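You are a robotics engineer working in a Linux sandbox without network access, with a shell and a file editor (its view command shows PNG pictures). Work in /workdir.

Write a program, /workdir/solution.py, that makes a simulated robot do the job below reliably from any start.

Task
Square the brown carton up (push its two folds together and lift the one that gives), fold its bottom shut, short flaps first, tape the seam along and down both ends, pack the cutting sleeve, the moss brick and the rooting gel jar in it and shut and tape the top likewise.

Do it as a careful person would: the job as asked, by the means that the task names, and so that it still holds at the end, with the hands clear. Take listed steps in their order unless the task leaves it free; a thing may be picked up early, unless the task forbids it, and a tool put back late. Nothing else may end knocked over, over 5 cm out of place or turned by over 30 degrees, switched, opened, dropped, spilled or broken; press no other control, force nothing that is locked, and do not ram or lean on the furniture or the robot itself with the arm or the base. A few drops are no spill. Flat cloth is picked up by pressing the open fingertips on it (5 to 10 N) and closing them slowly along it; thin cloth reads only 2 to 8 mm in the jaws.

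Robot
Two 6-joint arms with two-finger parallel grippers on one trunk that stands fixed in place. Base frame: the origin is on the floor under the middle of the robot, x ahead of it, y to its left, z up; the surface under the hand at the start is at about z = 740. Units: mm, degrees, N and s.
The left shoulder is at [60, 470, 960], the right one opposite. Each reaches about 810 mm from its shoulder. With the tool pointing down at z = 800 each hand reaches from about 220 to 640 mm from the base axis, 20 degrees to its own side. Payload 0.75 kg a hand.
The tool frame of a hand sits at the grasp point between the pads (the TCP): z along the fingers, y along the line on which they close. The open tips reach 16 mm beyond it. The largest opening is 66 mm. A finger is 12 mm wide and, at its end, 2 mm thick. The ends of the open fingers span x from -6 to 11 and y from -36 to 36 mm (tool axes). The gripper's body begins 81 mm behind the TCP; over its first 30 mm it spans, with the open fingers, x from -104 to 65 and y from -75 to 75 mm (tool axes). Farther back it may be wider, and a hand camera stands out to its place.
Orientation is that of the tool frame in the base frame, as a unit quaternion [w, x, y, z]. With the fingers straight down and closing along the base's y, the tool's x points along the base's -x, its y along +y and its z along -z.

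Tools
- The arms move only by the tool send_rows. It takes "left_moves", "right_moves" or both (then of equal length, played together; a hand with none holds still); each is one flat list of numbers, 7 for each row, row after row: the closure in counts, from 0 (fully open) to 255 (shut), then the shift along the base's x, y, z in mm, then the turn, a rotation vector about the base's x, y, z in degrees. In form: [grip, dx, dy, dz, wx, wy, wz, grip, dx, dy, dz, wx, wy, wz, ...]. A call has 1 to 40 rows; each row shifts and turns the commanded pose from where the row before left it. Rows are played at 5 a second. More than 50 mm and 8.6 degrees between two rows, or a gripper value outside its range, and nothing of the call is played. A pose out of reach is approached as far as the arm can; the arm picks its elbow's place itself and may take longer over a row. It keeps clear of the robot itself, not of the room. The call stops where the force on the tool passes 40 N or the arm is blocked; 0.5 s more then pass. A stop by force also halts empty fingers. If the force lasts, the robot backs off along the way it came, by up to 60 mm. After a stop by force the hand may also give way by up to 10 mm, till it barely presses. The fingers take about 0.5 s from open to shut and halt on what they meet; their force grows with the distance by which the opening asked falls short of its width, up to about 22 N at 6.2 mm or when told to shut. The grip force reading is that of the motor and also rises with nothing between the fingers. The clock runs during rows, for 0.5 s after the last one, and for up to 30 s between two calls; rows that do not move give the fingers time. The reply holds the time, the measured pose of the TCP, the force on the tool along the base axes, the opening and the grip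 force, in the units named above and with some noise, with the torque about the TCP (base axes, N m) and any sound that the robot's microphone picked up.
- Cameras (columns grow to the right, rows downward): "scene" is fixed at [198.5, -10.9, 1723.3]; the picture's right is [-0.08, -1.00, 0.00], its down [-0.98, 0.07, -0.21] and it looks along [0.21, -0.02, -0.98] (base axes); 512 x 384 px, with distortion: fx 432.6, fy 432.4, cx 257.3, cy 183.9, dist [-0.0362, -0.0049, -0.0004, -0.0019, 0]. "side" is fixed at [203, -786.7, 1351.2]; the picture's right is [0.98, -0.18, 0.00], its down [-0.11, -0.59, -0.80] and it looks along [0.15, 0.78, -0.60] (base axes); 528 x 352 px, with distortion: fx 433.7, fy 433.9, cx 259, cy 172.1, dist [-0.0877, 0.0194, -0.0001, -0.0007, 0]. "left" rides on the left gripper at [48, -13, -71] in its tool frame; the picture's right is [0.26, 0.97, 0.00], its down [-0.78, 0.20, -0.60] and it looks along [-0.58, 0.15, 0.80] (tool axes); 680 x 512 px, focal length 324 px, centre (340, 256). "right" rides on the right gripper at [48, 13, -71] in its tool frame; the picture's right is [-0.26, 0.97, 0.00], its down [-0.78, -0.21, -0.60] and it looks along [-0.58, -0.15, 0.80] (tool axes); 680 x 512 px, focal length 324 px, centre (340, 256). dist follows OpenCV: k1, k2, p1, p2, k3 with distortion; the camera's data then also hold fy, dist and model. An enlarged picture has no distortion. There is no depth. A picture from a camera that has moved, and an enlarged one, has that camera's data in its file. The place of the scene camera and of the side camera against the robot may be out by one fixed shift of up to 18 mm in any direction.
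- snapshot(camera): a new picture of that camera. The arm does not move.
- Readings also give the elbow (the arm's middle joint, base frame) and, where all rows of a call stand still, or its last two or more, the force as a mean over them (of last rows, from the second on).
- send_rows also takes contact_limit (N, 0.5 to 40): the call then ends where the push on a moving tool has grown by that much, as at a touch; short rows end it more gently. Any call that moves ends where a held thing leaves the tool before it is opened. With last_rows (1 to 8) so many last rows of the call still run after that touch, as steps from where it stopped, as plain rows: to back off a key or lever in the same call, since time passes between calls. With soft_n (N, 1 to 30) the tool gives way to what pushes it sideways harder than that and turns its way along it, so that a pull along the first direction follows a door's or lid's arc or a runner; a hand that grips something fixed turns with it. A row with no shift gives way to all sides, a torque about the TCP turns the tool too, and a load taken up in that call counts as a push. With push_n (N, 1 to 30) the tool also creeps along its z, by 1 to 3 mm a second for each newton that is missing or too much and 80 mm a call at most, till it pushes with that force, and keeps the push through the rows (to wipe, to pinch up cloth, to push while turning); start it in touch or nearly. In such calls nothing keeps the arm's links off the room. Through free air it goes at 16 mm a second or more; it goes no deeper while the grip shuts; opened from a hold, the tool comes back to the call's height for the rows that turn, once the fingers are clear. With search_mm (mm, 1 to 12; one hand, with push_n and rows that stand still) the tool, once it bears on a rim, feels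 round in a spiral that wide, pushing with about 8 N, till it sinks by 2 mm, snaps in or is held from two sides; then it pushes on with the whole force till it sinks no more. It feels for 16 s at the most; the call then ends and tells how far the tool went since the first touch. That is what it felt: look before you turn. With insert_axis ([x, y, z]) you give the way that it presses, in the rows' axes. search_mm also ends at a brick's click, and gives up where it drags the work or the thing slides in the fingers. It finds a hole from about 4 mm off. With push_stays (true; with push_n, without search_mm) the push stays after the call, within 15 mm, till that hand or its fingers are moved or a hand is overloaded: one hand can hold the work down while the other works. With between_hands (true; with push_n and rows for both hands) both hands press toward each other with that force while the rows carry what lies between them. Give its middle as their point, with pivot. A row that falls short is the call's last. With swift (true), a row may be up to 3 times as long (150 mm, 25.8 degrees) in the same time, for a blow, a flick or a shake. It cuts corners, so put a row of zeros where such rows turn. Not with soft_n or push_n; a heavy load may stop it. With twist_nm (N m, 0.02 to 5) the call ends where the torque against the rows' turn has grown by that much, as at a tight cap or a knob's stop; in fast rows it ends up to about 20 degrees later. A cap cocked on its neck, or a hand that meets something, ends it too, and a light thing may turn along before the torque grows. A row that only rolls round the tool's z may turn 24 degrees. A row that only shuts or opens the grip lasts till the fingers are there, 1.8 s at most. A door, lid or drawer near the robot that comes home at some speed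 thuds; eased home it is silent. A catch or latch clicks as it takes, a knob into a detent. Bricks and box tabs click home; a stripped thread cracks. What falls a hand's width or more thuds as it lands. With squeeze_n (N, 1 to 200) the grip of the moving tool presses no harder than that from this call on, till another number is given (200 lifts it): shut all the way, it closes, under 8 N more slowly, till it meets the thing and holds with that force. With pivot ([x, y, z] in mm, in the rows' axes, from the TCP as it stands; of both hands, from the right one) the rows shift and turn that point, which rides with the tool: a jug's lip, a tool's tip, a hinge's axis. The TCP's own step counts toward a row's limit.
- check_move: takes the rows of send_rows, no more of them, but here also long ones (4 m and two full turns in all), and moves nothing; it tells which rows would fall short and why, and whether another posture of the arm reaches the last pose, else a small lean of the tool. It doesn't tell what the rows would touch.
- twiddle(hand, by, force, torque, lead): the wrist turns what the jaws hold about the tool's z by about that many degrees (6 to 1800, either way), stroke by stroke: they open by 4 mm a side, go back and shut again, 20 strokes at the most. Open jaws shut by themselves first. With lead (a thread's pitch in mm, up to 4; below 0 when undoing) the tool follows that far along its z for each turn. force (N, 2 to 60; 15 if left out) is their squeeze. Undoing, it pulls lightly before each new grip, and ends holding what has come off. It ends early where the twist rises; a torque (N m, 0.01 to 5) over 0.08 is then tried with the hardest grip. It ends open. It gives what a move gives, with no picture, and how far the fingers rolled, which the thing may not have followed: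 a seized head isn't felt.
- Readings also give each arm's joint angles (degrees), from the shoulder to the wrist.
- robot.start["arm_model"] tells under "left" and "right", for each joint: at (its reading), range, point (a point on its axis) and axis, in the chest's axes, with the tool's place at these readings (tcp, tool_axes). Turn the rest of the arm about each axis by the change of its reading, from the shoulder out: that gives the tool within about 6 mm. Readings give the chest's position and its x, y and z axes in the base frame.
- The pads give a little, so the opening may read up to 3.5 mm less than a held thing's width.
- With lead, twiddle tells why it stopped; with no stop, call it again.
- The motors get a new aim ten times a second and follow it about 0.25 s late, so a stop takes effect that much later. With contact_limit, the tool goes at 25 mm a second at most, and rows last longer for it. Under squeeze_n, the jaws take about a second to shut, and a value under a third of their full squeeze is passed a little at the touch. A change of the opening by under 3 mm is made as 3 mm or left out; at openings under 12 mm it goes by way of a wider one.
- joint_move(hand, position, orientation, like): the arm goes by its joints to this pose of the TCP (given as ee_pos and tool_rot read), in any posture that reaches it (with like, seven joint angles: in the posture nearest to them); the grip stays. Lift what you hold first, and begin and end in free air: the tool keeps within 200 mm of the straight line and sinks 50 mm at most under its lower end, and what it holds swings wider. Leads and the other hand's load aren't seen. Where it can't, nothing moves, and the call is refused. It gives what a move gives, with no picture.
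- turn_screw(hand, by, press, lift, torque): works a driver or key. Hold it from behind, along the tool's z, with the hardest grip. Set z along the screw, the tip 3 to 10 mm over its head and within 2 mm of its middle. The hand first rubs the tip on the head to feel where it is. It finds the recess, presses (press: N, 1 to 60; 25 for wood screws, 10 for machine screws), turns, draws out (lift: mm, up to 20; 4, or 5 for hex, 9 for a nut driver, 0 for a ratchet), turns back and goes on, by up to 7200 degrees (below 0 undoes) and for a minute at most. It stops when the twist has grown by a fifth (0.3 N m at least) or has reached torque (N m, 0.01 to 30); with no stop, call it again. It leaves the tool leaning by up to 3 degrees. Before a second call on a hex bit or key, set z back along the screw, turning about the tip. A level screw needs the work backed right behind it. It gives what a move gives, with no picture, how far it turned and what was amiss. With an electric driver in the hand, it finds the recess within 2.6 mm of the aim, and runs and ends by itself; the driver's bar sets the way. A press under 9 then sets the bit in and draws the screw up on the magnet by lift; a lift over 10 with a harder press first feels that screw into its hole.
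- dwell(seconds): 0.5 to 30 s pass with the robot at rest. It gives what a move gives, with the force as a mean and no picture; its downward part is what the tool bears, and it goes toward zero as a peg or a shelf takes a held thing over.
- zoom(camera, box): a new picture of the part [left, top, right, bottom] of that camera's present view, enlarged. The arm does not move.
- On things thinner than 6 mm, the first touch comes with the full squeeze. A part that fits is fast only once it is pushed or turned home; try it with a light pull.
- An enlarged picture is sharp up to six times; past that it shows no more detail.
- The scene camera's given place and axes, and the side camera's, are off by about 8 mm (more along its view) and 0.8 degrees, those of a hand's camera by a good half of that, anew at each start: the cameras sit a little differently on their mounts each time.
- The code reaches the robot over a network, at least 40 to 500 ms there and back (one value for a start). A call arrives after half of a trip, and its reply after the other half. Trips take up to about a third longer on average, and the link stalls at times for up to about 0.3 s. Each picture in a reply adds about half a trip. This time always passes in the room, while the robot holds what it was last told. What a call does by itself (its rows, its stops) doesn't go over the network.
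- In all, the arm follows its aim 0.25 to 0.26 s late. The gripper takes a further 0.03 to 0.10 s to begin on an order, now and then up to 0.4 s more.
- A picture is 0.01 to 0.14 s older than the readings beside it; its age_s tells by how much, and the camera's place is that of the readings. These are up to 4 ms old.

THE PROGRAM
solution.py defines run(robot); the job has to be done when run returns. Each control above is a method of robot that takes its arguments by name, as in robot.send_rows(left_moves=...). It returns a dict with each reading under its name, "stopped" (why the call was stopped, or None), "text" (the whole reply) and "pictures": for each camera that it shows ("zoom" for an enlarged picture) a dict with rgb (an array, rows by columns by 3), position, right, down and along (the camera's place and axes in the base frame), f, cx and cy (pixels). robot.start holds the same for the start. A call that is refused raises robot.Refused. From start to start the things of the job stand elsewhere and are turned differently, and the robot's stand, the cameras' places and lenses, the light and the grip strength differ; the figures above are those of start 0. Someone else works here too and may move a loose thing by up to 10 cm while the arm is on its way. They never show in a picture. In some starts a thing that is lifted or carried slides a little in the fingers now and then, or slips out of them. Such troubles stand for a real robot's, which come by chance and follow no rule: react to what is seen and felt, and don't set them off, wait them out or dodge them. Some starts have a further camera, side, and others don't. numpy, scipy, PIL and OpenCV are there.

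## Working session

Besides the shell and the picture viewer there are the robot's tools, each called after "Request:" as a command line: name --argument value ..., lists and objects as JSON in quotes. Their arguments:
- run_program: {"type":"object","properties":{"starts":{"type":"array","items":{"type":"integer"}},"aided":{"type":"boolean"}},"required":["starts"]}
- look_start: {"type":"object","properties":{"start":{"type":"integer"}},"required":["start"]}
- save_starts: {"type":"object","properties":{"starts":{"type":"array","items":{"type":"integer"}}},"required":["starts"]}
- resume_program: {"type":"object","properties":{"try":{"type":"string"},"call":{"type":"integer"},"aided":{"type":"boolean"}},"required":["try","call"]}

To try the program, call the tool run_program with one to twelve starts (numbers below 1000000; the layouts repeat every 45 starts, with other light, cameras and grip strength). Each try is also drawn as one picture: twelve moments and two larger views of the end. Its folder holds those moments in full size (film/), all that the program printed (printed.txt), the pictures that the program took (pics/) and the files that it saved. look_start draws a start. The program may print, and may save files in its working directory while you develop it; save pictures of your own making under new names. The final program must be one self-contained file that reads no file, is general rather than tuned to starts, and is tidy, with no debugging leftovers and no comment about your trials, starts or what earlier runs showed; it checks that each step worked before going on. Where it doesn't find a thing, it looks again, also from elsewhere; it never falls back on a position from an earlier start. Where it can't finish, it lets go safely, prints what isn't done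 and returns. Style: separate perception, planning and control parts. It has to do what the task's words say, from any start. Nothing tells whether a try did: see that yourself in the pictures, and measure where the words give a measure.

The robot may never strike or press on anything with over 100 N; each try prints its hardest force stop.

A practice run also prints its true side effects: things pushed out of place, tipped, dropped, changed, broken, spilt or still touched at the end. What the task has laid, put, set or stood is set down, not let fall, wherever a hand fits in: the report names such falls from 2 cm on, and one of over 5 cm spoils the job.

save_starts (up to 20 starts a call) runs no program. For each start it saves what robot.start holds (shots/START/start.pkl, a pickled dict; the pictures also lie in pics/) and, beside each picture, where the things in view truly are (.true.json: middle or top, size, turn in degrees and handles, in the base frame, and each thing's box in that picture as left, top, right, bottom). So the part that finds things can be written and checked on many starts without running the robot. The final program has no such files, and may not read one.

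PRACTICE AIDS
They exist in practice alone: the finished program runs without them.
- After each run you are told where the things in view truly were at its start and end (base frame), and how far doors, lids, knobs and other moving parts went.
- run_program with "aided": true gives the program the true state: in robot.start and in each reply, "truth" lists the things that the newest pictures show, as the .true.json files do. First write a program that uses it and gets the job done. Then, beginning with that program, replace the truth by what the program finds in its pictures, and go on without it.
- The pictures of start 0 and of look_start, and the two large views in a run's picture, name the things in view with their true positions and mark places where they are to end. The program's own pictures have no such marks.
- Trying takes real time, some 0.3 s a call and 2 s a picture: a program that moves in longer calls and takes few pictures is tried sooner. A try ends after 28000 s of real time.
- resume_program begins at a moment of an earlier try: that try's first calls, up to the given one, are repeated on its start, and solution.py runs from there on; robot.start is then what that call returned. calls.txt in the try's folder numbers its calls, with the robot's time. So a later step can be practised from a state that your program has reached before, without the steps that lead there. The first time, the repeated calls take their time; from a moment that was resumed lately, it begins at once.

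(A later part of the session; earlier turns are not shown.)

View /workdir/view/verify0.png

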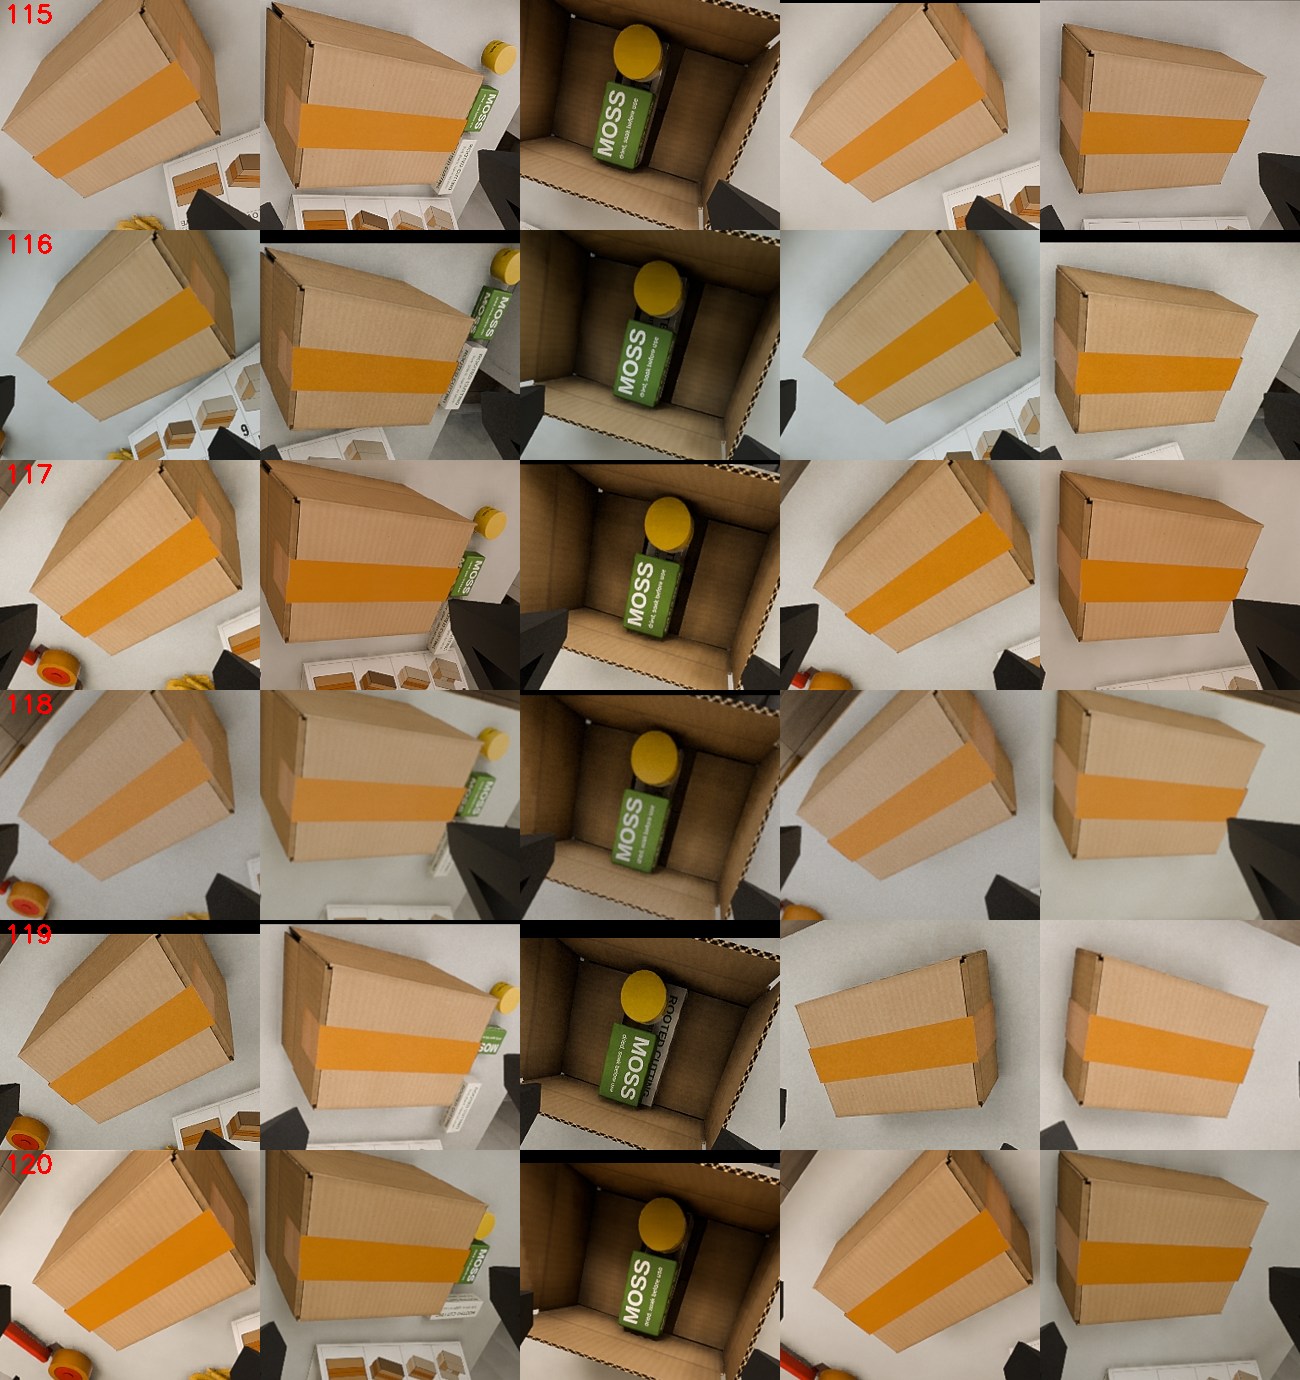

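View /workdir/view/verify1.png

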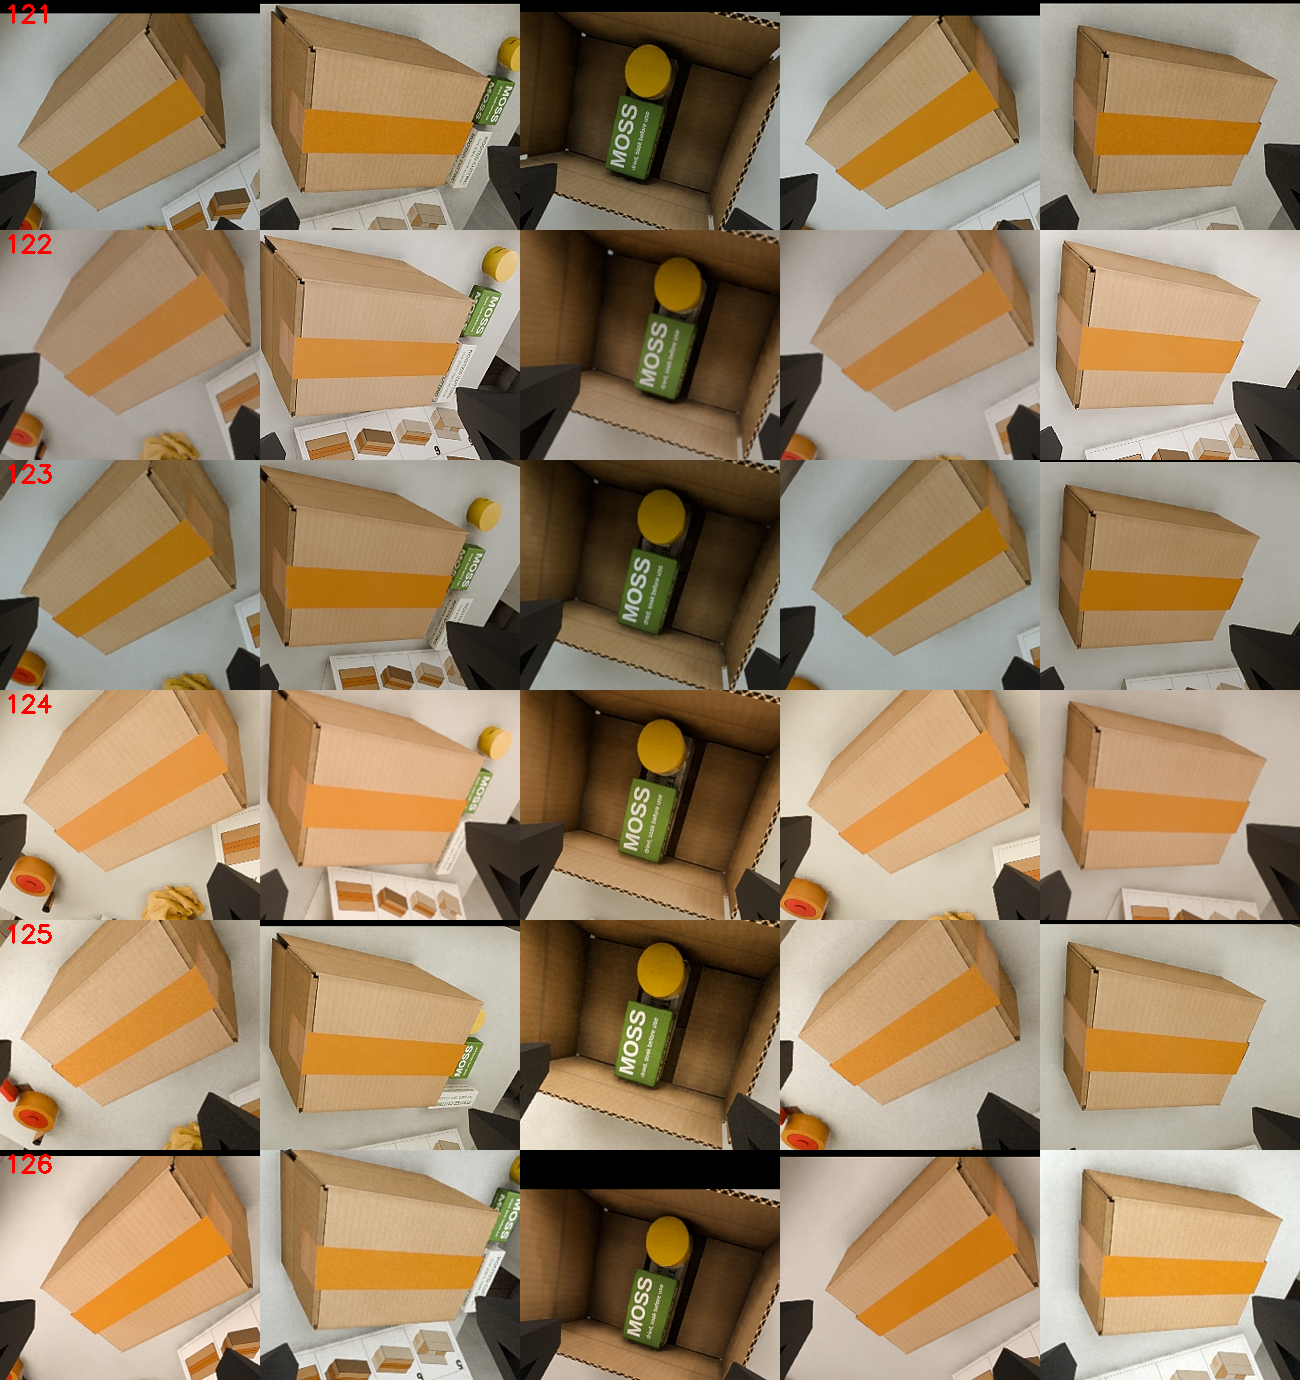

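```bash
cd /workdir && cp -r prog old/prog_122 && cp solution.py old/solution_122.py
```

```text
(no output)
```

```bash
cd /workdir && wc -l prog/* && cat prog/70_job*
```

```text
    40 prog/00_head.py
   159 prog/10_geometry.py
   119 prog/20_arm.py
   146 prog/30_things.py
   269 prog/40_view.py
   137 prog/42_carton.py
   194 prog/44_goods.py
   234 prog/50_motion.py
   484 prog/55_plans.py
   213 prog/60_rig.py
   577 prog/70_job.py
  2572 total
# ======================================================================================
# The job
# ======================================================================================

class Scene:
    """What is known about the things on the table, and the looks that keep it up to date."""

    def __init__(self, rig):
        self.rig = rig
        self.carton = self.gun = self.bounds = self.site = None
        self.goods = {}
        self.random = np.random.default_rng(1)

    @property
    def taping_site(self):
        return plan_taping_site(self.site, self.bounds[2])

    def note(self, thing):
        """Take a thing to be where it was last seen or put."""
        if isinstance(thing, Good):
            self.goods[thing.name], name = thing, thing.name
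        else:
            name = type(thing).__name__.lower()
            setattr(self, name, thing)
        self.rig.room.things[name] = thing.boxes()
        return thing

    def calibrate(self):
        """Find the flat carton, and both arms' errors against it."""
        rig, views = self.rig, []
        rig.rest()
        for hand in HANDS:
            views.append(rig.look(hand, vec(420, SIDE[hand] * 60 - 120, TABLE), SIDE[hand] * 110, 75, 480))
            rig.rest(hand)
        carton = search_carton(views, Carton.flat(420, -150, -90), 200, (-40, -20, 0, 20, 40))
        for hand, arm in rig.arms.items():
            for q in plan_calibration(arm, rig.gauge(hand), carton.centre, rig.q(hand), self.random):
                rig.travel(hand, q)
                views.append(rig.view(hand))
            rig.rest(hand)
        for view in views:
            view.white = rig.white(view.arm.hand)
        carton, shares = calibrate(views, carton)
        carton, share = locate_carton(self.carton_views(carton), [carton])
        if min(share + 0.1, *(np.median(shares[[view.arm is arm for view in views]]) for arm in rig.arms.values())) < 0.6:
            raise Setback("the pictures of the flat carton do not agree")
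        self.note(carton)

    def sweep(self, turn=0):
        """Views of all the table's left part."""
        looks = ((360, 60, 100, 65), (520, 60, 140, 65), (520, 220, 180, 70), (360, 220, 60, 75), (440, 130, 190, 55), (400, 380, 180, 80))
        return [self.rig.look("left", vec(x, y, TABLE), azimuth + turn, elevation, 430) for x, y, azimuth, elevation in looks]

    def survey(self):
        """Find the goods, the borders of the free table top, and the gun."""
        self.rig.rest("right")
        views = []
        for turn in (0, 25, -25):
            views += self.sweep(turn)
            goods = [find_good(name, size, views, vec(440, 130, TABLE), 240) for name, size in Good.SIZES.items()]
            bounds = find_bounds(views)
            if min(score for _, score in goods) > 0.4 and min(score for score, _ in bounds[1:]) > 0.25:
                break
        else:
            raise Setback("the goods are not all to be seen")
        self.bounds = [bound for _, bound in bounds]
        for good, _ in goods:
            self.note(good)
        self.rig.rest()
        self.seek_gun()
        self.rig.room.furnish(*self.bounds)
        self.site = plan_site(self.bounds[0])

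    def gun_view(self, *viewpoint):
        view = self.rig.look("right", *viewpoint) if viewpoint else self.rig.view("right")
        view.hide(self.carton.boxes().corners())
        return view

    def seek_gun(self):
        """Search the table's right part for the gun, and look again at what is found."""
        views = []
        for x, y, *sides in ((430, -570, (180, 80), (120, 65)), (430, -300, (200, 70), (-90, 65)),
                             (450, -700, (150, 65), (90, 70)), (520, -60, (-110, 65), (-140, 70))):
            views += [self.gun_view(vec(x, y, TABLE), *side, 460) for side in sides]
            gun, score = find_gun(views)
            if score > 0.3:
                for side in ((180, 60), (-100, 55), (-30, 85)):
                    with contextlib.suppress(Unreachable):
                        views.append(self.gun_view(gun.at(Gun.MIDDLE), *side, 400))
                gun, score = find_gun(views, gun)
                if score > 0.45:
                    return self.note(gun)
        raise Setback("the tape gun is not to be seen")

    def confirm(self, good):
        """The good as the left hand sees it from where it is, if it lies about as expected."""
        seen, score = find_good(good.name, good.size, [self.rig.view("left")], good.place, 60)
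        turn = 0 if good.round else wrap(seen.yaw - good.yaw, 180)
        if score > 0.3 and norm(seen.place - good.place) < 8 and abs(turn) < 8:
            return self.note(seen._replace(yaw=good.yaw + turn))
        return None

    def seek_good(self, name):
        """Search the table for a good, from where it was last seen outward; it may have tipped over."""
        good, (length, width, height) = self.goods[name], Good.SIZES[name]
        views = [self.rig.look("left", good.top, azimuth, 70, 400) for azimuth in (100, 170)]
        for middle, turn in ((good.place, None), *((vec(440, 130, TABLE), turn) for turn in (0, 25, -25))):
            views += [] if turn is None else self.sweep(turn)
            upright, tipped = (find_good(name, size, views, middle, 260, self.carton.boxes())
                               for size in ((length, width, height), (length, height, width)))
            found, score = tipped if tipped[1] > 1.2 * upright[1] else upright
            if score > 0.4:
                return self.note(found)
        raise Setback(f"the {name} is not to be seen")

    def carton_views(self, carton, azimuth=125, elevation=55, distance=420):
        return [self.rig.look(hand, carton.centre, SIDE[hand] * azimuth, elevation, distance) for hand in HANDS]

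    def observe(self, *guesses):
        """Look at the carton from both sides; the guesses are how it may have changed, the likeliest first.

        A faint fit is believed once a look from elsewhere agrees with it.
        """
        guesses, earlier = [*guesses, self.carton], []
        carton = self.note(guesses[0])
        for viewpoint in ((125, 55, 420), (110, 62, 480), (140, 50, 400), (95, 50, 400)):
            carton, share = locate_carton(self.carton_views(carton, *viewpoint), guesses)
            if share > 0.48 or share > 0.38 and any(norm(carton.place - place) < 5 for place in earlier):
                return self.note(carton)
            earlier.append(carton.place)
        raise GiveUp("the carton is not to be seen as it should be")

    def bare_half(self, hand):
        """Whether tape is missing on the seam's half at this hand's side."""
        carton, side = self.carton.facing(90), SIDE[hand]
        target = carton.at(side * 85, 0, 35)
        return all(bare_length(self.rig.look(hand, target, side * azimuth, elevation, 300), carton, side) > 3
                   for azimuth, elevation in ((105, 40), (125, 32)))

    def on_table(self, name):
        return name in self.rig.room.things

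    def goods_in_the_way(self):
        """The goods that lie where the carton is to be worked on; any that was lost is sought first."""
        for name in self.goods:
            if not self.on_table(name):
                self.seek_good(name)
        return [name for name, good in self.goods.items() if in_the_way(good, self.site)]

    def shows_packed(self, name):
        return not self.on_table(name) and lies_in(
            name, [self.rig.look("left", self.carton.centre, azimuth, 78, 350) for azimuth in (100, 200)], self.carton)

    def held_gun(self, guess):
        """The gun's pose in the right hand, as the left one sees it from holding the flaps down."""
        view = self.rig.view("left", alone=True)
        view.hide_solid(block((-118, -85, -130), (120, 85, Carton.RIM + 4)).placed(self.carton.centre, self.carton.facing(90).R))
        held, score = find_held_gun(view, self.rig.pose("right"), guess)
        if score < 0.5 or norm(held.p - HANGING.p) > 35:
            raise Setback("the tape gun is not to be seen in the hand")
        return held


class Job:
    """The steps of the job. Each is repeated until it is seen to have worked."""

    def __init__(self, robot):
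        self.rig = Rig(robot)
        self.scene = Scene(self.rig)
        self.hopes, self.confirmed = [], False
        self.borne = self.gun_home = None
        self.gun_astray = False

    @property
    def carton(self):
        return self.scene.carton

    def attempt(self, what, act, done, tries=4):
        for number in range(tries + 1):
            try:
                if done():
                    return
                if number < tries:
                    act()
            except Setback as setback:
                print(f"Trying to {what}: {setback}.")
                self.recover()
        raise GiveUp(f"could not {what}")

    def let_go(self):
        """Put down what the hands bear, and draw them clear."""
        rig = self.rig
        for hand in HANDS:
            if hand in rig.laden and rig.opening(hand) < 15:
                rig.laden.remove(hand)
        if "left" in rig.laden:
            self.set_down(*self.borne)
        rig.back_off("left")
        if "right" in rig.laden:
            self.return_gun()
        rig.back_off("right")

    def recover(self):
        """Get clear of whatever went wrong, and look at the carton anew."""
        for _ in range(3):
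            try:
                self.let_go()
                if self.carton:
                    before = self.carton
                    self.confirmed = norm(self.observe().place - before.place) < 8
                return
            except Setback as setback:
                print(f"Getting clear: {setback}.")
        raise GiveUp("the hands do not come clear")

    def observe(self):
        hopes, self.hopes = self.hopes, []
        return self.scene.observe(*hopes)

    def approach(self, ways, *hopes):
        """Go to a plan's first waypoints, and make sure that the carton is still there; `hopes` is what may become of it."""
        self.rig.approach(ways)
        if not self.confirmed and has_moved([self.rig.view(hand) for hand in ways], self.carton):
            raise Setback("the carton is not where it was")
        self.hopes, self.confirmed = hopes, False

    def perform(self, ways, *hopes, **options):
        self.approach(ways, *hopes)
        self.rig.move({hand: way[1:] for hand, way in ways.items()}, **options)

    # ---- finding things

    def get_ready(self):
        self.attempt("find the carton", self.scene.calibrate, lambda: self.carton)
        self.attempt("find the goods and the tape gun", self.scene.survey, lambda: self.scene.site is not None, 2)
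        self.gun_home = self.scene.gun

    # ---- the goods

    def pick(self, grip, good):
        """Grip a good with the left hand, after a last look at it; gives the good as it was seen."""
        rig, scene = self.rig, self.scene
        rig.approach({"left": [grip.hover(good)]})
        seen = scene.confirm(good)
        del rig.room.things[good.name]
        if not seen:
            scene.seek_good(good.name)
            raise Setback(f"the {good.name} is not where it was")
        rig.come_down("left", *grip.descent(seen)[1:])
        rig.set_grip("left", SHUT, hold=6, squeeze_n=8)
        if abs(rig.opening("left") - seen.size[1] + 1) > 5 + grip.lean / 3:
            raise Setback(f"the {good.name} is not between the fingers")
        rig.laden.add("left")
        self.borne = grip, seen
        return seen

    def release(self, good, room):
        self.rig.laden.discard("left")
        self.rig.set_grip("left", grip_for(good.size[1] + room), squeeze_n=200)

    def set_down(self, grip, spot):
        """Take the good in the left hand over a spot on the table, no lower than it is, and leave it there."""
        rig = self.rig
        here = rig.goal("left")
        height = max(45, here.p[2] - grip.on(spot).p[2])
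        if height > 60 or self.carton.boxes().distance(here.p) < 60:
            height = 200
        rig.go("left", Way(here.p * (1, 1, 0) + up(grip.on(spot, height).p[2])), grip.on(spot, height)._replace(grip=SHUT),
               grip.on(spot, 10)._replace(grip=SHUT))
        rig.settle("left")
        rig.shift("left", -up(11), step=5)
        self.release(spot, 18)
        self.scene.note(spot)
        rig.go("left", grip.on(spot, 40), grip.hover(spot))

    def put_aside(self, name, freed=False):
        """Park a good; the carton or a neighbour that is in the hand's way goes first."""
        rig, scene, arm = self.rig, self.scene, self.rig.arms["left"]
        others = [good for good in scene.goods.values() if good.name != name]
        spots = plan_parking(arm, rig.room, scene.goods[name], others, scene.site, scene.bounds)
        spot, grip, good, obstacle = plan_removal(arm, rig.room, scene.goods[name], spots, self.carton)
        if not freed and obstacle in scene.goods:
            self.put_aside(obstacle, True)
            return self.put_aside(name, True)
        if not freed and not self.carton.lying and (obstacle == "carton" or in_the_way(good, scene.site)):
            self.bring(90, plan_giving_way(good.place, scene.site, scene.bounds))
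            return self.put_aside(name, True)
        good = self.pick(grip, good)
        spot = laid_at(spot, good)
        rig.go("left", *plan_carry(grip, good, spot, self.carton))
        self.set_down(grip, spot)
        if not scene.confirm(spot):
            scene.seek_good(name)

    def make_room(self):
        misplaced = self.scene.goods_in_the_way
        self.attempt("put the goods aside", lambda: self.put_aside(misplaced()[0]), lambda: not misplaced(), 10)

    def stow(self, name):
        """Set a good into the carton, on which the right hand keeps an eye; one that lies badly is parked anew."""
        rig, scene, stowage = self.rig, self.scene, STOWAGE[name]
        self.make_room()
        self.bring(90, scene.site + PACKING_OFFSET)
        carton = self.carton.facing(90)
        try:
            grip, good, obstacle = plan_pick(rig.arms["left"], rig.room, scene.goods[name], [stowage.grip],
                                             lambda _, good: sum(stowage.ways(good, carton), []))
        except Unreachable:
            obstacle = True
        if obstacle:
            return self.put_aside(name)
        rig.look("right", carton.centre, -110, 50, 480)
        good = self.pick(grip, good)
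        over, down = stowage.ways(good, carton)
        rig.go("left", *over, step=20)
        rig.settle("left")
        if not self.confirmed and has_moved([rig.view("right")], carton):
            raise Setback("the carton is not where it was")
        rig.go("left", *down, step=8, turn=4)
        self.release(good, 7)
        rig.go("left", *(way._replace(grip=None) for way in [*down[-2:0:-1], over[-1]]), step=15)
        self.confirmed = False
        self.observe()

    def pack(self):
        for name in STOWAGE:
            self.attempt(f"pack the {name}", lambda: self.stow(name), lambda: self.scene.shows_packed(name), 8)
            del self.scene.goods[name]

    # ---- squaring the carton up

    def slide_flat(self, goal):
        self.rig.rest("left")
        self.perform(*plan_slide(self.rig.arms, self.carton, goal), step=12)
        self.observe()

    def open_up(self, raised):
        goal = Carton.flat(425, self.scene.site[1] - 97, -92)
        self.attempt("slide the flat carton within reach", lambda: self.slide_flat(goal),
                     lambda: norm(self.carton.place - goal.place) < 25 and abs(self.carton.yaw - goal.yaw) < 8, 7)
        rig, plan = self.rig, Erection(self.carton, raised)
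        self.approach(plan.ways(), self.carton.changed(shear=82), self.carton.changed(shear=40))
        rig.move({"left": [plan.left(10, 15)], "right": [plan.near_fold(12, 12)]})
        rig.settle(*HANDS)
        rig.go("left", plan.left(7, -5), plan.left(3, -5), plan.left(3, -10), step=5)
        height = 0
        for _ in range(5):
            rig.go("right", plan.near_fold(18, height), plan.near_fold(5, height), step=4)
            error = plan.tip(rig.pose("right"))[2] - plan.crease[2]
            if abs(error) < 0.6:
                break
            height -= error
        rig.go("right", plan.near_fold(-12, height), step=3)
        rig.go("right", plan.near_fold(-14, 30), plan.pushing(15, 22), step=5, hold=2)
        for push in (24, 30):
            rig.go("right", plan.pushing(30, push), step=5, hold=2)
            if plan.closed_in(rig.lag("left"), rig.pose("right")) > 8:
                break
        else:
            rig.go("right", plan.pushing(15, 18), plan.near_fold(-8, 2), plan.near_fold(15, 2), step=5)
            raise Setback("the carton does not give")
        for angle, less, tilt in ((40, 2, 25), (55, 4, 30), (70, 6, 38), (80, 6, 38), (90, 6, 38)):
            rig.move({"left": [plan.left(3, -8, tilt)], "right": [plan.pushing(angle, push - less)]}, step=8)
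        rig.go("left", plan.left(8, 20, 38), plan.left(70, 110, 38))
        rig.rest("left")
        rig.go("right", *(plan.bearing(angle, -12) for angle in (92, 100, 110, 120, 130, 136)), step=8, turn=3, hold=50)
        rig.go("right", *(plan.bearing(angle, 0) for angle in (125, 110, 95, 80)), plan.bearing(78, 70), step=10)
        self.observe()

    def stand_up(self):
        rig = self.rig
        for y in range(-30, -140, -10):
            goal = Carton.standing(self.scene.site[0], y, -90)
            reach, carry, leave = plan_stand_up(self.carton, goal)
            if reachable(rig.arms, {"right": reach + carry + leave}):
                break
        else:
            return self.turn(-90, vec(425, -110, TABLE))
        rig.rest("left")
        self.perform({"right": reach}, goal, step=15)
        rig.settle("right")
        rig.set_grip("right", SHUT, squeeze_n=200)
        rig.go("right", *carry[:-1], step=20)
        rig.settle("right")
        rig.go("right", carry[-1], step=6)
        rig.set_grip("right", OPEN)
        rig.go("right", *leave)
        self.observe()

    def square(self):
        raised = itertools.cycle((0.6, 1.8, -0.6))
        self.attempt("push the carton open", lambda: self.open_up(next(raised)), lambda: self.carton.shear > 60, 6)
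        self.attempt("stand the carton up", self.stand_up, lambda: not self.carton.lying, 5)

    # ---- moving the carton

    def turn(self, yaw, place):
        self.perform(*plan_turn(self.carton, place, yaw), step=8, turn=3)
        self.observe()

    def bring(self, yaw, place=None, about=False):
        """Stroke by stroke, bring the standing carton to `place` and line it up with `yaw`, if told with its other end first."""
        place = self.scene.site if place is None else place
        self.scene.note(self.carton.facing(yaw - 180 * about))
        self.attempt("turn the carton", lambda: self.turn(yaw, place),
                     lambda: abs(self.carton.yaw - yaw) < 6 and norm((self.carton.place - place)[:2]) < 18, 10)

    def roll(self):
        """A quarter turn on the way from standing with the shut end up to standing on it."""
        x, y, _ = self.scene.site
        near, far, upright = Carton.on_its_side(x, y, -90), Carton.on_its_side(x, y, 90), Carton.upright(x, y, 90)
        if not self.carton.lying:
            self.bring(90)
            self.perform(plan_roll(self.carton, near, -90), near, upright, far, step=8, turn=4)
        else:
            turn = 90 * np.sign(wrap(self.carton.yaw))
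            ways = plan_roll(self.carton, upright, turn)
            if not reachable(self.rig.arms, ways):
                return self.turn(self.carton.yaw + wrap(turn - self.carton.yaw), self.scene.site + (self.carton.place - self.carton.centre))
            self.perform(ways, upright, step=8, turn=4)
        self.observe()

    def turn_over(self):
        self.attempt("turn the carton over", self.roll, lambda: not self.carton.lying and self.carton.lower.min() > 45, 7)

    # ---- the flaps

    def fold_short_flaps(self, wanted, lean):
        """Long flaps that lean in by more than `lean` are bent out of the way first."""
        self.bring(90)
        if self.carton.upper[::2].max() > lean:
            self.perform(plan_spread(self.carton), self.carton.changed(upper=self.carton.upper - (6, 0, 6, 0)), step=6)
            self.observe()
        again = self.carton.upper[1::2].min() > 45
        inward, outward = plan_short_flaps(self.carton, wanted)
        self.approach(inward, self.carton.changed(shear=90, upper=(0, 90, 0, 90)))
        for hands in plan_folding_order(self.carton):
            self.rig.move({hand: inward[hand][1:] for hand in hands}, step=8, squeeze_n=200)
        self.rig.wait(8 if again else 3)
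        self.rig.move(outward, step=12)
        self.observe()

    def fold_flaps(self, wanted):
        if self.carton.upper[::2].max() < 30:
            leans, enough = itertools.count(2, -1.5), itertools.chain([wanted] * 3, itertools.repeat(Carton.NEARLY_DOWN))
            self.attempt("fold the short flaps", lambda: self.fold_short_flaps(wanted, next(leans)),
                         lambda: self.carton.upper[1::2].min() > next(enough))
        self.bring(0)
        inward, outward = plan_long_flaps(self.carton)
        self.perform(inward, self.carton.changed(upper=np.maximum(self.carton.upper, 52)), step=5, turn=3)
        self.rig.wait(25)
        self.rig.move(outward, step=10)
        self.observe()

    def shut(self):
        """Fold the short flaps down and crease the long ones; these are held shut for the taping."""
        wanted = itertools.count(Carton.DOWN, 3)
        self.attempt("fold the long flaps", lambda: self.fold_flaps(next(wanted)), lambda: self.carton.upper[::2].min() > Carton.CREASED)

    # ---- the tape

    def lift_gun(self, plan):
        """Take the gun up by its handle, after a last look at it; `plan(gun)` gives the way."""
        rig, scene = self.rig, self.scene
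        for _ in range(3):
            way = plan(scene.gun)
            rig.approach({"right": [way[0]._replace(grip=OPEN), *way[1:]]})
            seen, score = fit_gun([scene.gun_view()], [scene.gun])
            if score > 0.4 and norm(seen.at(Gun.HANDLE) - scene.gun.at(Gun.HANDLE), axis=1).max() < 15:
                break
            scene.seek_gun()
        else:
            raise Setback("the tape gun does not stay where it is seen")
        if not self.gun_astray and norm(seen.p - self.gun_home.p) > 30:
            self.gun_home = seen
        way = plan(scene.note(seen))
        rig.come_down("right", *way[1:3])
        rig.set_grip("right", SHUT, hold=6, squeeze_n=8)
        if not 18 < rig.opening("right") < (34 if self.gun_astray else 26):
            raise Setback("the tape gun's handle is not between the fingers")
        rig.laden.add("right")
        self.gun_astray = True
        rig.go("right", *way[3:-1], step=15)
        rig.set_grip("right", SHUT, squeeze_n=200)
        rig.go("right", way[-1], step=15)

    def lay_gun(self, way, at_home=True):
        """Undo a lift."""
        rig = self.rig
        rig.go("right", way[-1].shifted(up(30)), step=20, turn=4)
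        rig.go("right", *way[:1:-1], step=12)
        rig.laden.remove("right")
        rig.set_grip("right", OPEN)
        if at_home:
            self.scene.note(self.gun_home)
            self.gun_astray = False
        rig.go("right", way[1], way[0])

    def return_gun(self):
        rig = self.rig
        if self.carton.boxes().distance(HANGING.carried(*rig.pose("right")).at(Gun.ROLLER)) < 150:
            clear = Taping(self.carton, HANGING).roller(-250, 60, 22)
            rig.shift("right", vec(0, -25, 25), step=10)
            rig.go("right", clear, turn=4)
        self.lay_gun(plan_gun_lift(self.gun_home))

    def rescue_gun(self):
        """Put a gun that has left the fingers back where it lay."""
        rig, scene = self.rig, self.scene

        def plan(gun):
            return plan_gun_rescue(rig.arms["right"], rig.gauge("right", OPEN, ["gun", "table"], alone=True), gun, self.gun_home)

        def act():
            rig.rest("left")
            if plan(scene.seek_gun()).room < -3:
                self.bring(90, plan_giving_way(scene.gun.p, scene.site, scene.bounds))
            self.lift_gun(lambda gun: plan(gun).lift)
            rescue = plan(scene.gun)
            rig.go("right", *rescue.carry, step=20, turn=5)
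            self.lay_gun(rescue.lay, rescue.at_home)
            self.observe()

        self.attempt("put the tape gun back", act, lambda: not self.gun_astray, 5)

    def tape_half(self, firmer):
        """While the left hand holds the flaps shut, lay tape from the seam's middle to its right end and down."""
        rig, held = self.rig, HANGING
        press, release = plan_hold_down(self.carton)
        rig.rest("left")
        self.lift_gun(plan_gun_lift)
        self.perform({"left": press}, self.carton.changed(upper=np.maximum(self.carton.upper, 90)), step=6)
        for stage in range(3):
            rig.go("right", Taping(self.carton, held).arrive()[stage], step=20, turn=4)
            rig.settle("right")
            held = self.scene.held_gun(held)
        plan = Taping(self.carton, held, firmer)
        rig.go("right", *plan.along(), *plan.down(), *plan.tear(), step=4, turn=2)
        rig.go("left", *release, step=12)
        rig.go("right", *plan.leave(), step=20, turn=4)
        self.return_gun()
        self.observe()

    def tape_right_half(self):
        firmer = itertools.cycle((0, 2, 3))

        def act():
            self.rescue_gun()
            self.bring(90, self.scene.taping_site)
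            self.tape_half(next(firmer))

        self.attempt("tape the seam", act, lambda: self.carton.upper[::2].min() > 80 and not self.scene.bare_half("right"), 6)
        self.rescue_gun()

    def tape(self):
        self.bring(90, self.scene.taping_site)
        self.tape_right_half()
        self.bring(270, self.scene.taping_site, about=True)
        self.tape_right_half()

    STEPS = (("get_ready", "find the things"), ("make_room", "make room for the carton"), ("square", "square the carton up"),
             ("shut", "fold the bottom shut"), ("tape", "tape the bottom"), ("turn_over", "turn the carton over"),
             ("pack", "pack the goods"), ("shut", "fold the top shut"), ("tape", "tape the top"))


def run(robot):
    job, left = Job(robot), list(Job.STEPS)
    try:
        while left:
            getattr(job, left[0][0])()
            del left[0]
        job.rig.rest()
    except Exception as reason:
        print(f"Stopping: {reason}. Not done: {', '.join(what for _, what in left) or 'nothing'}.")
        for last in (job.let_go, job.rig.rest):
                last()
```

```bash
cd /workdir && grep -n "STOWAGE\|class Stowage" prog/*.py && sed -n '/class Stowage/,/^PACKING_OFFSET/p' prog/55_plans.py | head -90; sed -n '/^def lies_in/,/^def gun_score/p' prog/44_goods.py; grep -n "SIZES" prog/30_things.py; cat tools/verify.py
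```

```text
prog/55_plans.py:109:        way = STOWAGE[good.name].grip.descent(good)
prog/55_plans.py:142:class Stowage(namedtuple("Stowage", "across floor yaw grip twist")):
prog/55_plans.py:164:STOWAGE = {"cutting sleeve": Stowage(0, 0, 0, Grip(26, 12, 34), -50),
prog/70_job.py:301:        rig, scene, stowage = self.rig, self.scene, STOWAGE[name]
prog/70_job.py:326:        for name in STOWAGE:
class Stowage(namedtuple("Stowage", "across floor yaw grip twist")):
    """A good's place in the upright carton, and how it gets there.

    All lie in the middle, clear of the short flaps' sweep. A good passes the flaps' edges turned by
    `twist`, and the hand stands straighter while its camera passes them.
    """

    def goal(self, good, carton):
        place = carton.at(0, -self.across, 0) * (1, 1, 0) + up(TABLE + Carton.CARD + 1 + self.floor)
        return good._replace(place=place, yaw=carton.yaw - 90 + self.yaw)

    def ways(self, good, carton):
        """From the pick over the flaps, and from there down."""
        goal = self.goal(good, carton)
        entry = goal._replace(place=goal.place - heading(carton.yaw - 90) * self.across / 3 - up(self.floor), yaw=goal.yaw + self.twist)
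        steep = self.grip._replace(tilt=self.grip.tilt - 7)
        over = [self.grip.on(good, 50), *swing(self.grip, good._replace(place=good.place + up(4)), entry, 195)]
        down = [self.grip.on(entry, 148), steep.on(goal, 112 - self.floor), steep.on(goal, 68 - self.floor),
                self.grip.on(goal, 30 - self.floor / 2), self.grip.on(goal, -1)]
        return [[way._replace(grip=SHUT) for way in part] for part in (over, down)]


STOWAGE = {"cutting sleeve": Stowage(0, 0, 0, Grip(26, 12, 34), -50),
           "moss brick": Stowage(28, 38, 0, Grip(21, 15, 8), 0),
           "rooting gel jar": Stowage(-46, 38, -172, Grip(17, 15, 0), 20)}


def plan_slide(arms, carton, goal):
    """Press on the flat carton and slide it to lie like `goal`; also gives how it ends.

    It takes both hands, and some sliding to and fro, to turn it. Where the left one does not reach, the right one only brings it nearer.
    """

    def ways(end, pins):
        stages = [Carton(True, carton.state + share * (end.state - carton.state)) for share in np.linspace(0, 1, 5)]
        if abs(end.yaw - carton.yaw) > 4:
            stages += [end.changed(y=end.place[1] + 35), end]

        def pin(hand, flat, height=None):
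            point = (flat.place + heading(flat.yaw) * pins[hand]) * (1, 1, 0) + up(TABLE + 10)
            return fingertip(point + up(height or -13 * arms[hand].give(point)), inward(hand, 0, 40))

        return {hand: [pin(hand, carton, 45), *(pin(hand, flat) for flat in stages), pin(hand, end, 45)] for hand in pins}, end

    both = ways(goal, {"left": -80, "right": 100})
    return both if reachable(arms, both[0]) else ways(goal.changed(yaw=carton.yaw), {"right": -10})


class Erection:
    """Squaring the flat carton: the left hand stops the left fold, the right one pushes and lifts the other.

    A fold only gives if it is pushed on its crease, so the right fingertip aims for that, or `raised` mm higher.
    """

    def __init__(self, carton, raised):
        carton = carton.changed(z=TABLE + Carton.CARD)
        self.yaw, self.axes = carton.yaw + 90, Rz(carton.yaw + 90)
        self.stop, self.hinge = carton.folds()[:2]
        self.crease = self.fold(carton.shear if carton.shear > 3.5 else 2) + up(raised)

    def fold(self, angle):
        """Where the right fold is when the walls have opened by `angle`."""
        return self.hinge + self.axes @ vec(0, -cosd(angle), sind(angle)) * Carton.SHORT

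    @staticmethod
    def tip(right_pose):
        p, R = right_pose
        return p + R @ vec(0, -JAW / 2, TIP)

    def closed_in(self, left_lag, right_pose):
        """By how much the hands have brought the two folds together."""
        span = self.tip(right_pose) - self.stop - left_lag * (1, 1, 0)
        return Carton.LONG + Carton.SHORT - norm((span @ self.axes)[1:])

    def left(self, out, height, tilt=25):
        R = aim(self.yaw + 90, -tilt)
        return fingertip(self.stop + self.axes @ vec(0, out + 7, height - Carton.CARD), R, OPEN)

    def right(self, point, tilt=25):
        return fingertip(point, inward("right", self.yaw, tilt), OPEN, -1)

    def near_fold(self, out, height):
        return self.right(self.crease + self.axes @ vec(0, -out, height))

    def pushing(self, angle, push):
        fold = self.fold(angle)
        return self.right(fold + unit(self.stop - fold) * push + self.axes @ vec(0, -4, 2))

    def bearing(self, angle, height):
        """Both right fingertips on the upper corner."""
def lies_in(name, views, carton):
    """Whether views from above show a good's colour in the open carton."""
    plan = Plan(views, carton.centre, 130, carton.boxes())
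    inside = (np.abs((plan.points - carton.centre) @ carton.R)[..., :2] < (Carton.LONG / 2 - 6, Carton.SHORT / 2 - 6)).all(axis=-1)
    colour = plan.share({"cutting sleeve": is_grey, "moss brick": is_green}.get(name, is_deep_yellow))
    return np.count_nonzero(inside & (colour > 0.4)) * Plan.CELL ** 2 > 0.3 * np.prod(Good.SIZES[name][:2])


def gun_score(views, shrink):
125:    SIZES = {"cutting sleeve": (140, 42, 38), "moss brick": (85, 52, 32), "rooting gel jar": (48, 48, 40)}
"montage for unaided runs: bottom tape from both ends, contents, top tape from both ends"
import sys,glob,json,cv2,numpy as np
rows=[]
for d in sorted(glob.glob(f'/workdir/runs/{sys.argv[1]}_start*'),key=lambda d:int(d.split('start')[-1])):
    P=sorted([f for f in glob.glob(d+'/pics/*.json') if not f.split('/')[-1].startswith('000')],key=lambda f:int(f.split('/')[-1].split('_')[0])); J=[json.load(open(f)) for f in P]
    left=['left' in f.split('/')[-1] for f in P]; pos=np.array([j['position'] for j in J])
    def el(i,t): v=pos[i]-t; return np.degrees(np.arctan2(v[2],np.hypot(*v[:2]))),np.linalg.norm(v)
    def check(i,z):
        e,r=el(i,np.array([388,-128,z])); return not left[i] and 28<e<52 and r<350 and pos[i][1]<-250 and not left[i-1] and left[i-2]
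    tops=[i for i in range(40,len(P)-1) if left[i] and left[i+1] and el(i,np.array([375,30,793]))[0]>68 and el(i+1,np.array([375,30,793]))[0]>64 and 300<el(i,np.array([375,30,793]))[1]<410 and i>len(P)*0.5 and not left[i-1] and pos[i][2]<1190]
    first=tops[0] if tops else len(P)
    b=[i for i in range(60,first) if check(i,902)]; t=[i for i in range(first,len(P)) if check(i,828)]
    def crop(i,target,half):
        j=J[i]; v=np.array(target)-j['position']; z=v@j['along']; u=np.array([v@j['right'],v@j['down']])/z*j['f']+(340,256); s=half/z*j['f']
        M=np.array([[130/s,0,130-u[0]*130/s],[0,130/s,115-u[1]*130/s]]); return cv2.warpAffine(cv2.imread(P[i][:-5]+'.png'),M,(260,230),flags=cv2.INTER_CUBIC)
    blank=np.zeros((230,260,3),np.uint8)
    row=[crop(b[-1]-k,(388,-42,890),165) if b else blank for k in (2,1)]+[crop(tops[-1],(375,30,800),150) if tops else blank]+[crop(t[-1]-k,(388,-42,815),165) if t else blank for k in (2,1)]
    row=np.hstack(row); cv2.putText(row,d.split('start')[-1],(4,22),0,0.8,(0,0,255),2); rows.append(row)
for k in range(0,len(rows),6): cv2.imwrite(f'/workdir/view/verify{k//6}.png',np.vstack(rows[k:k+6]))
```

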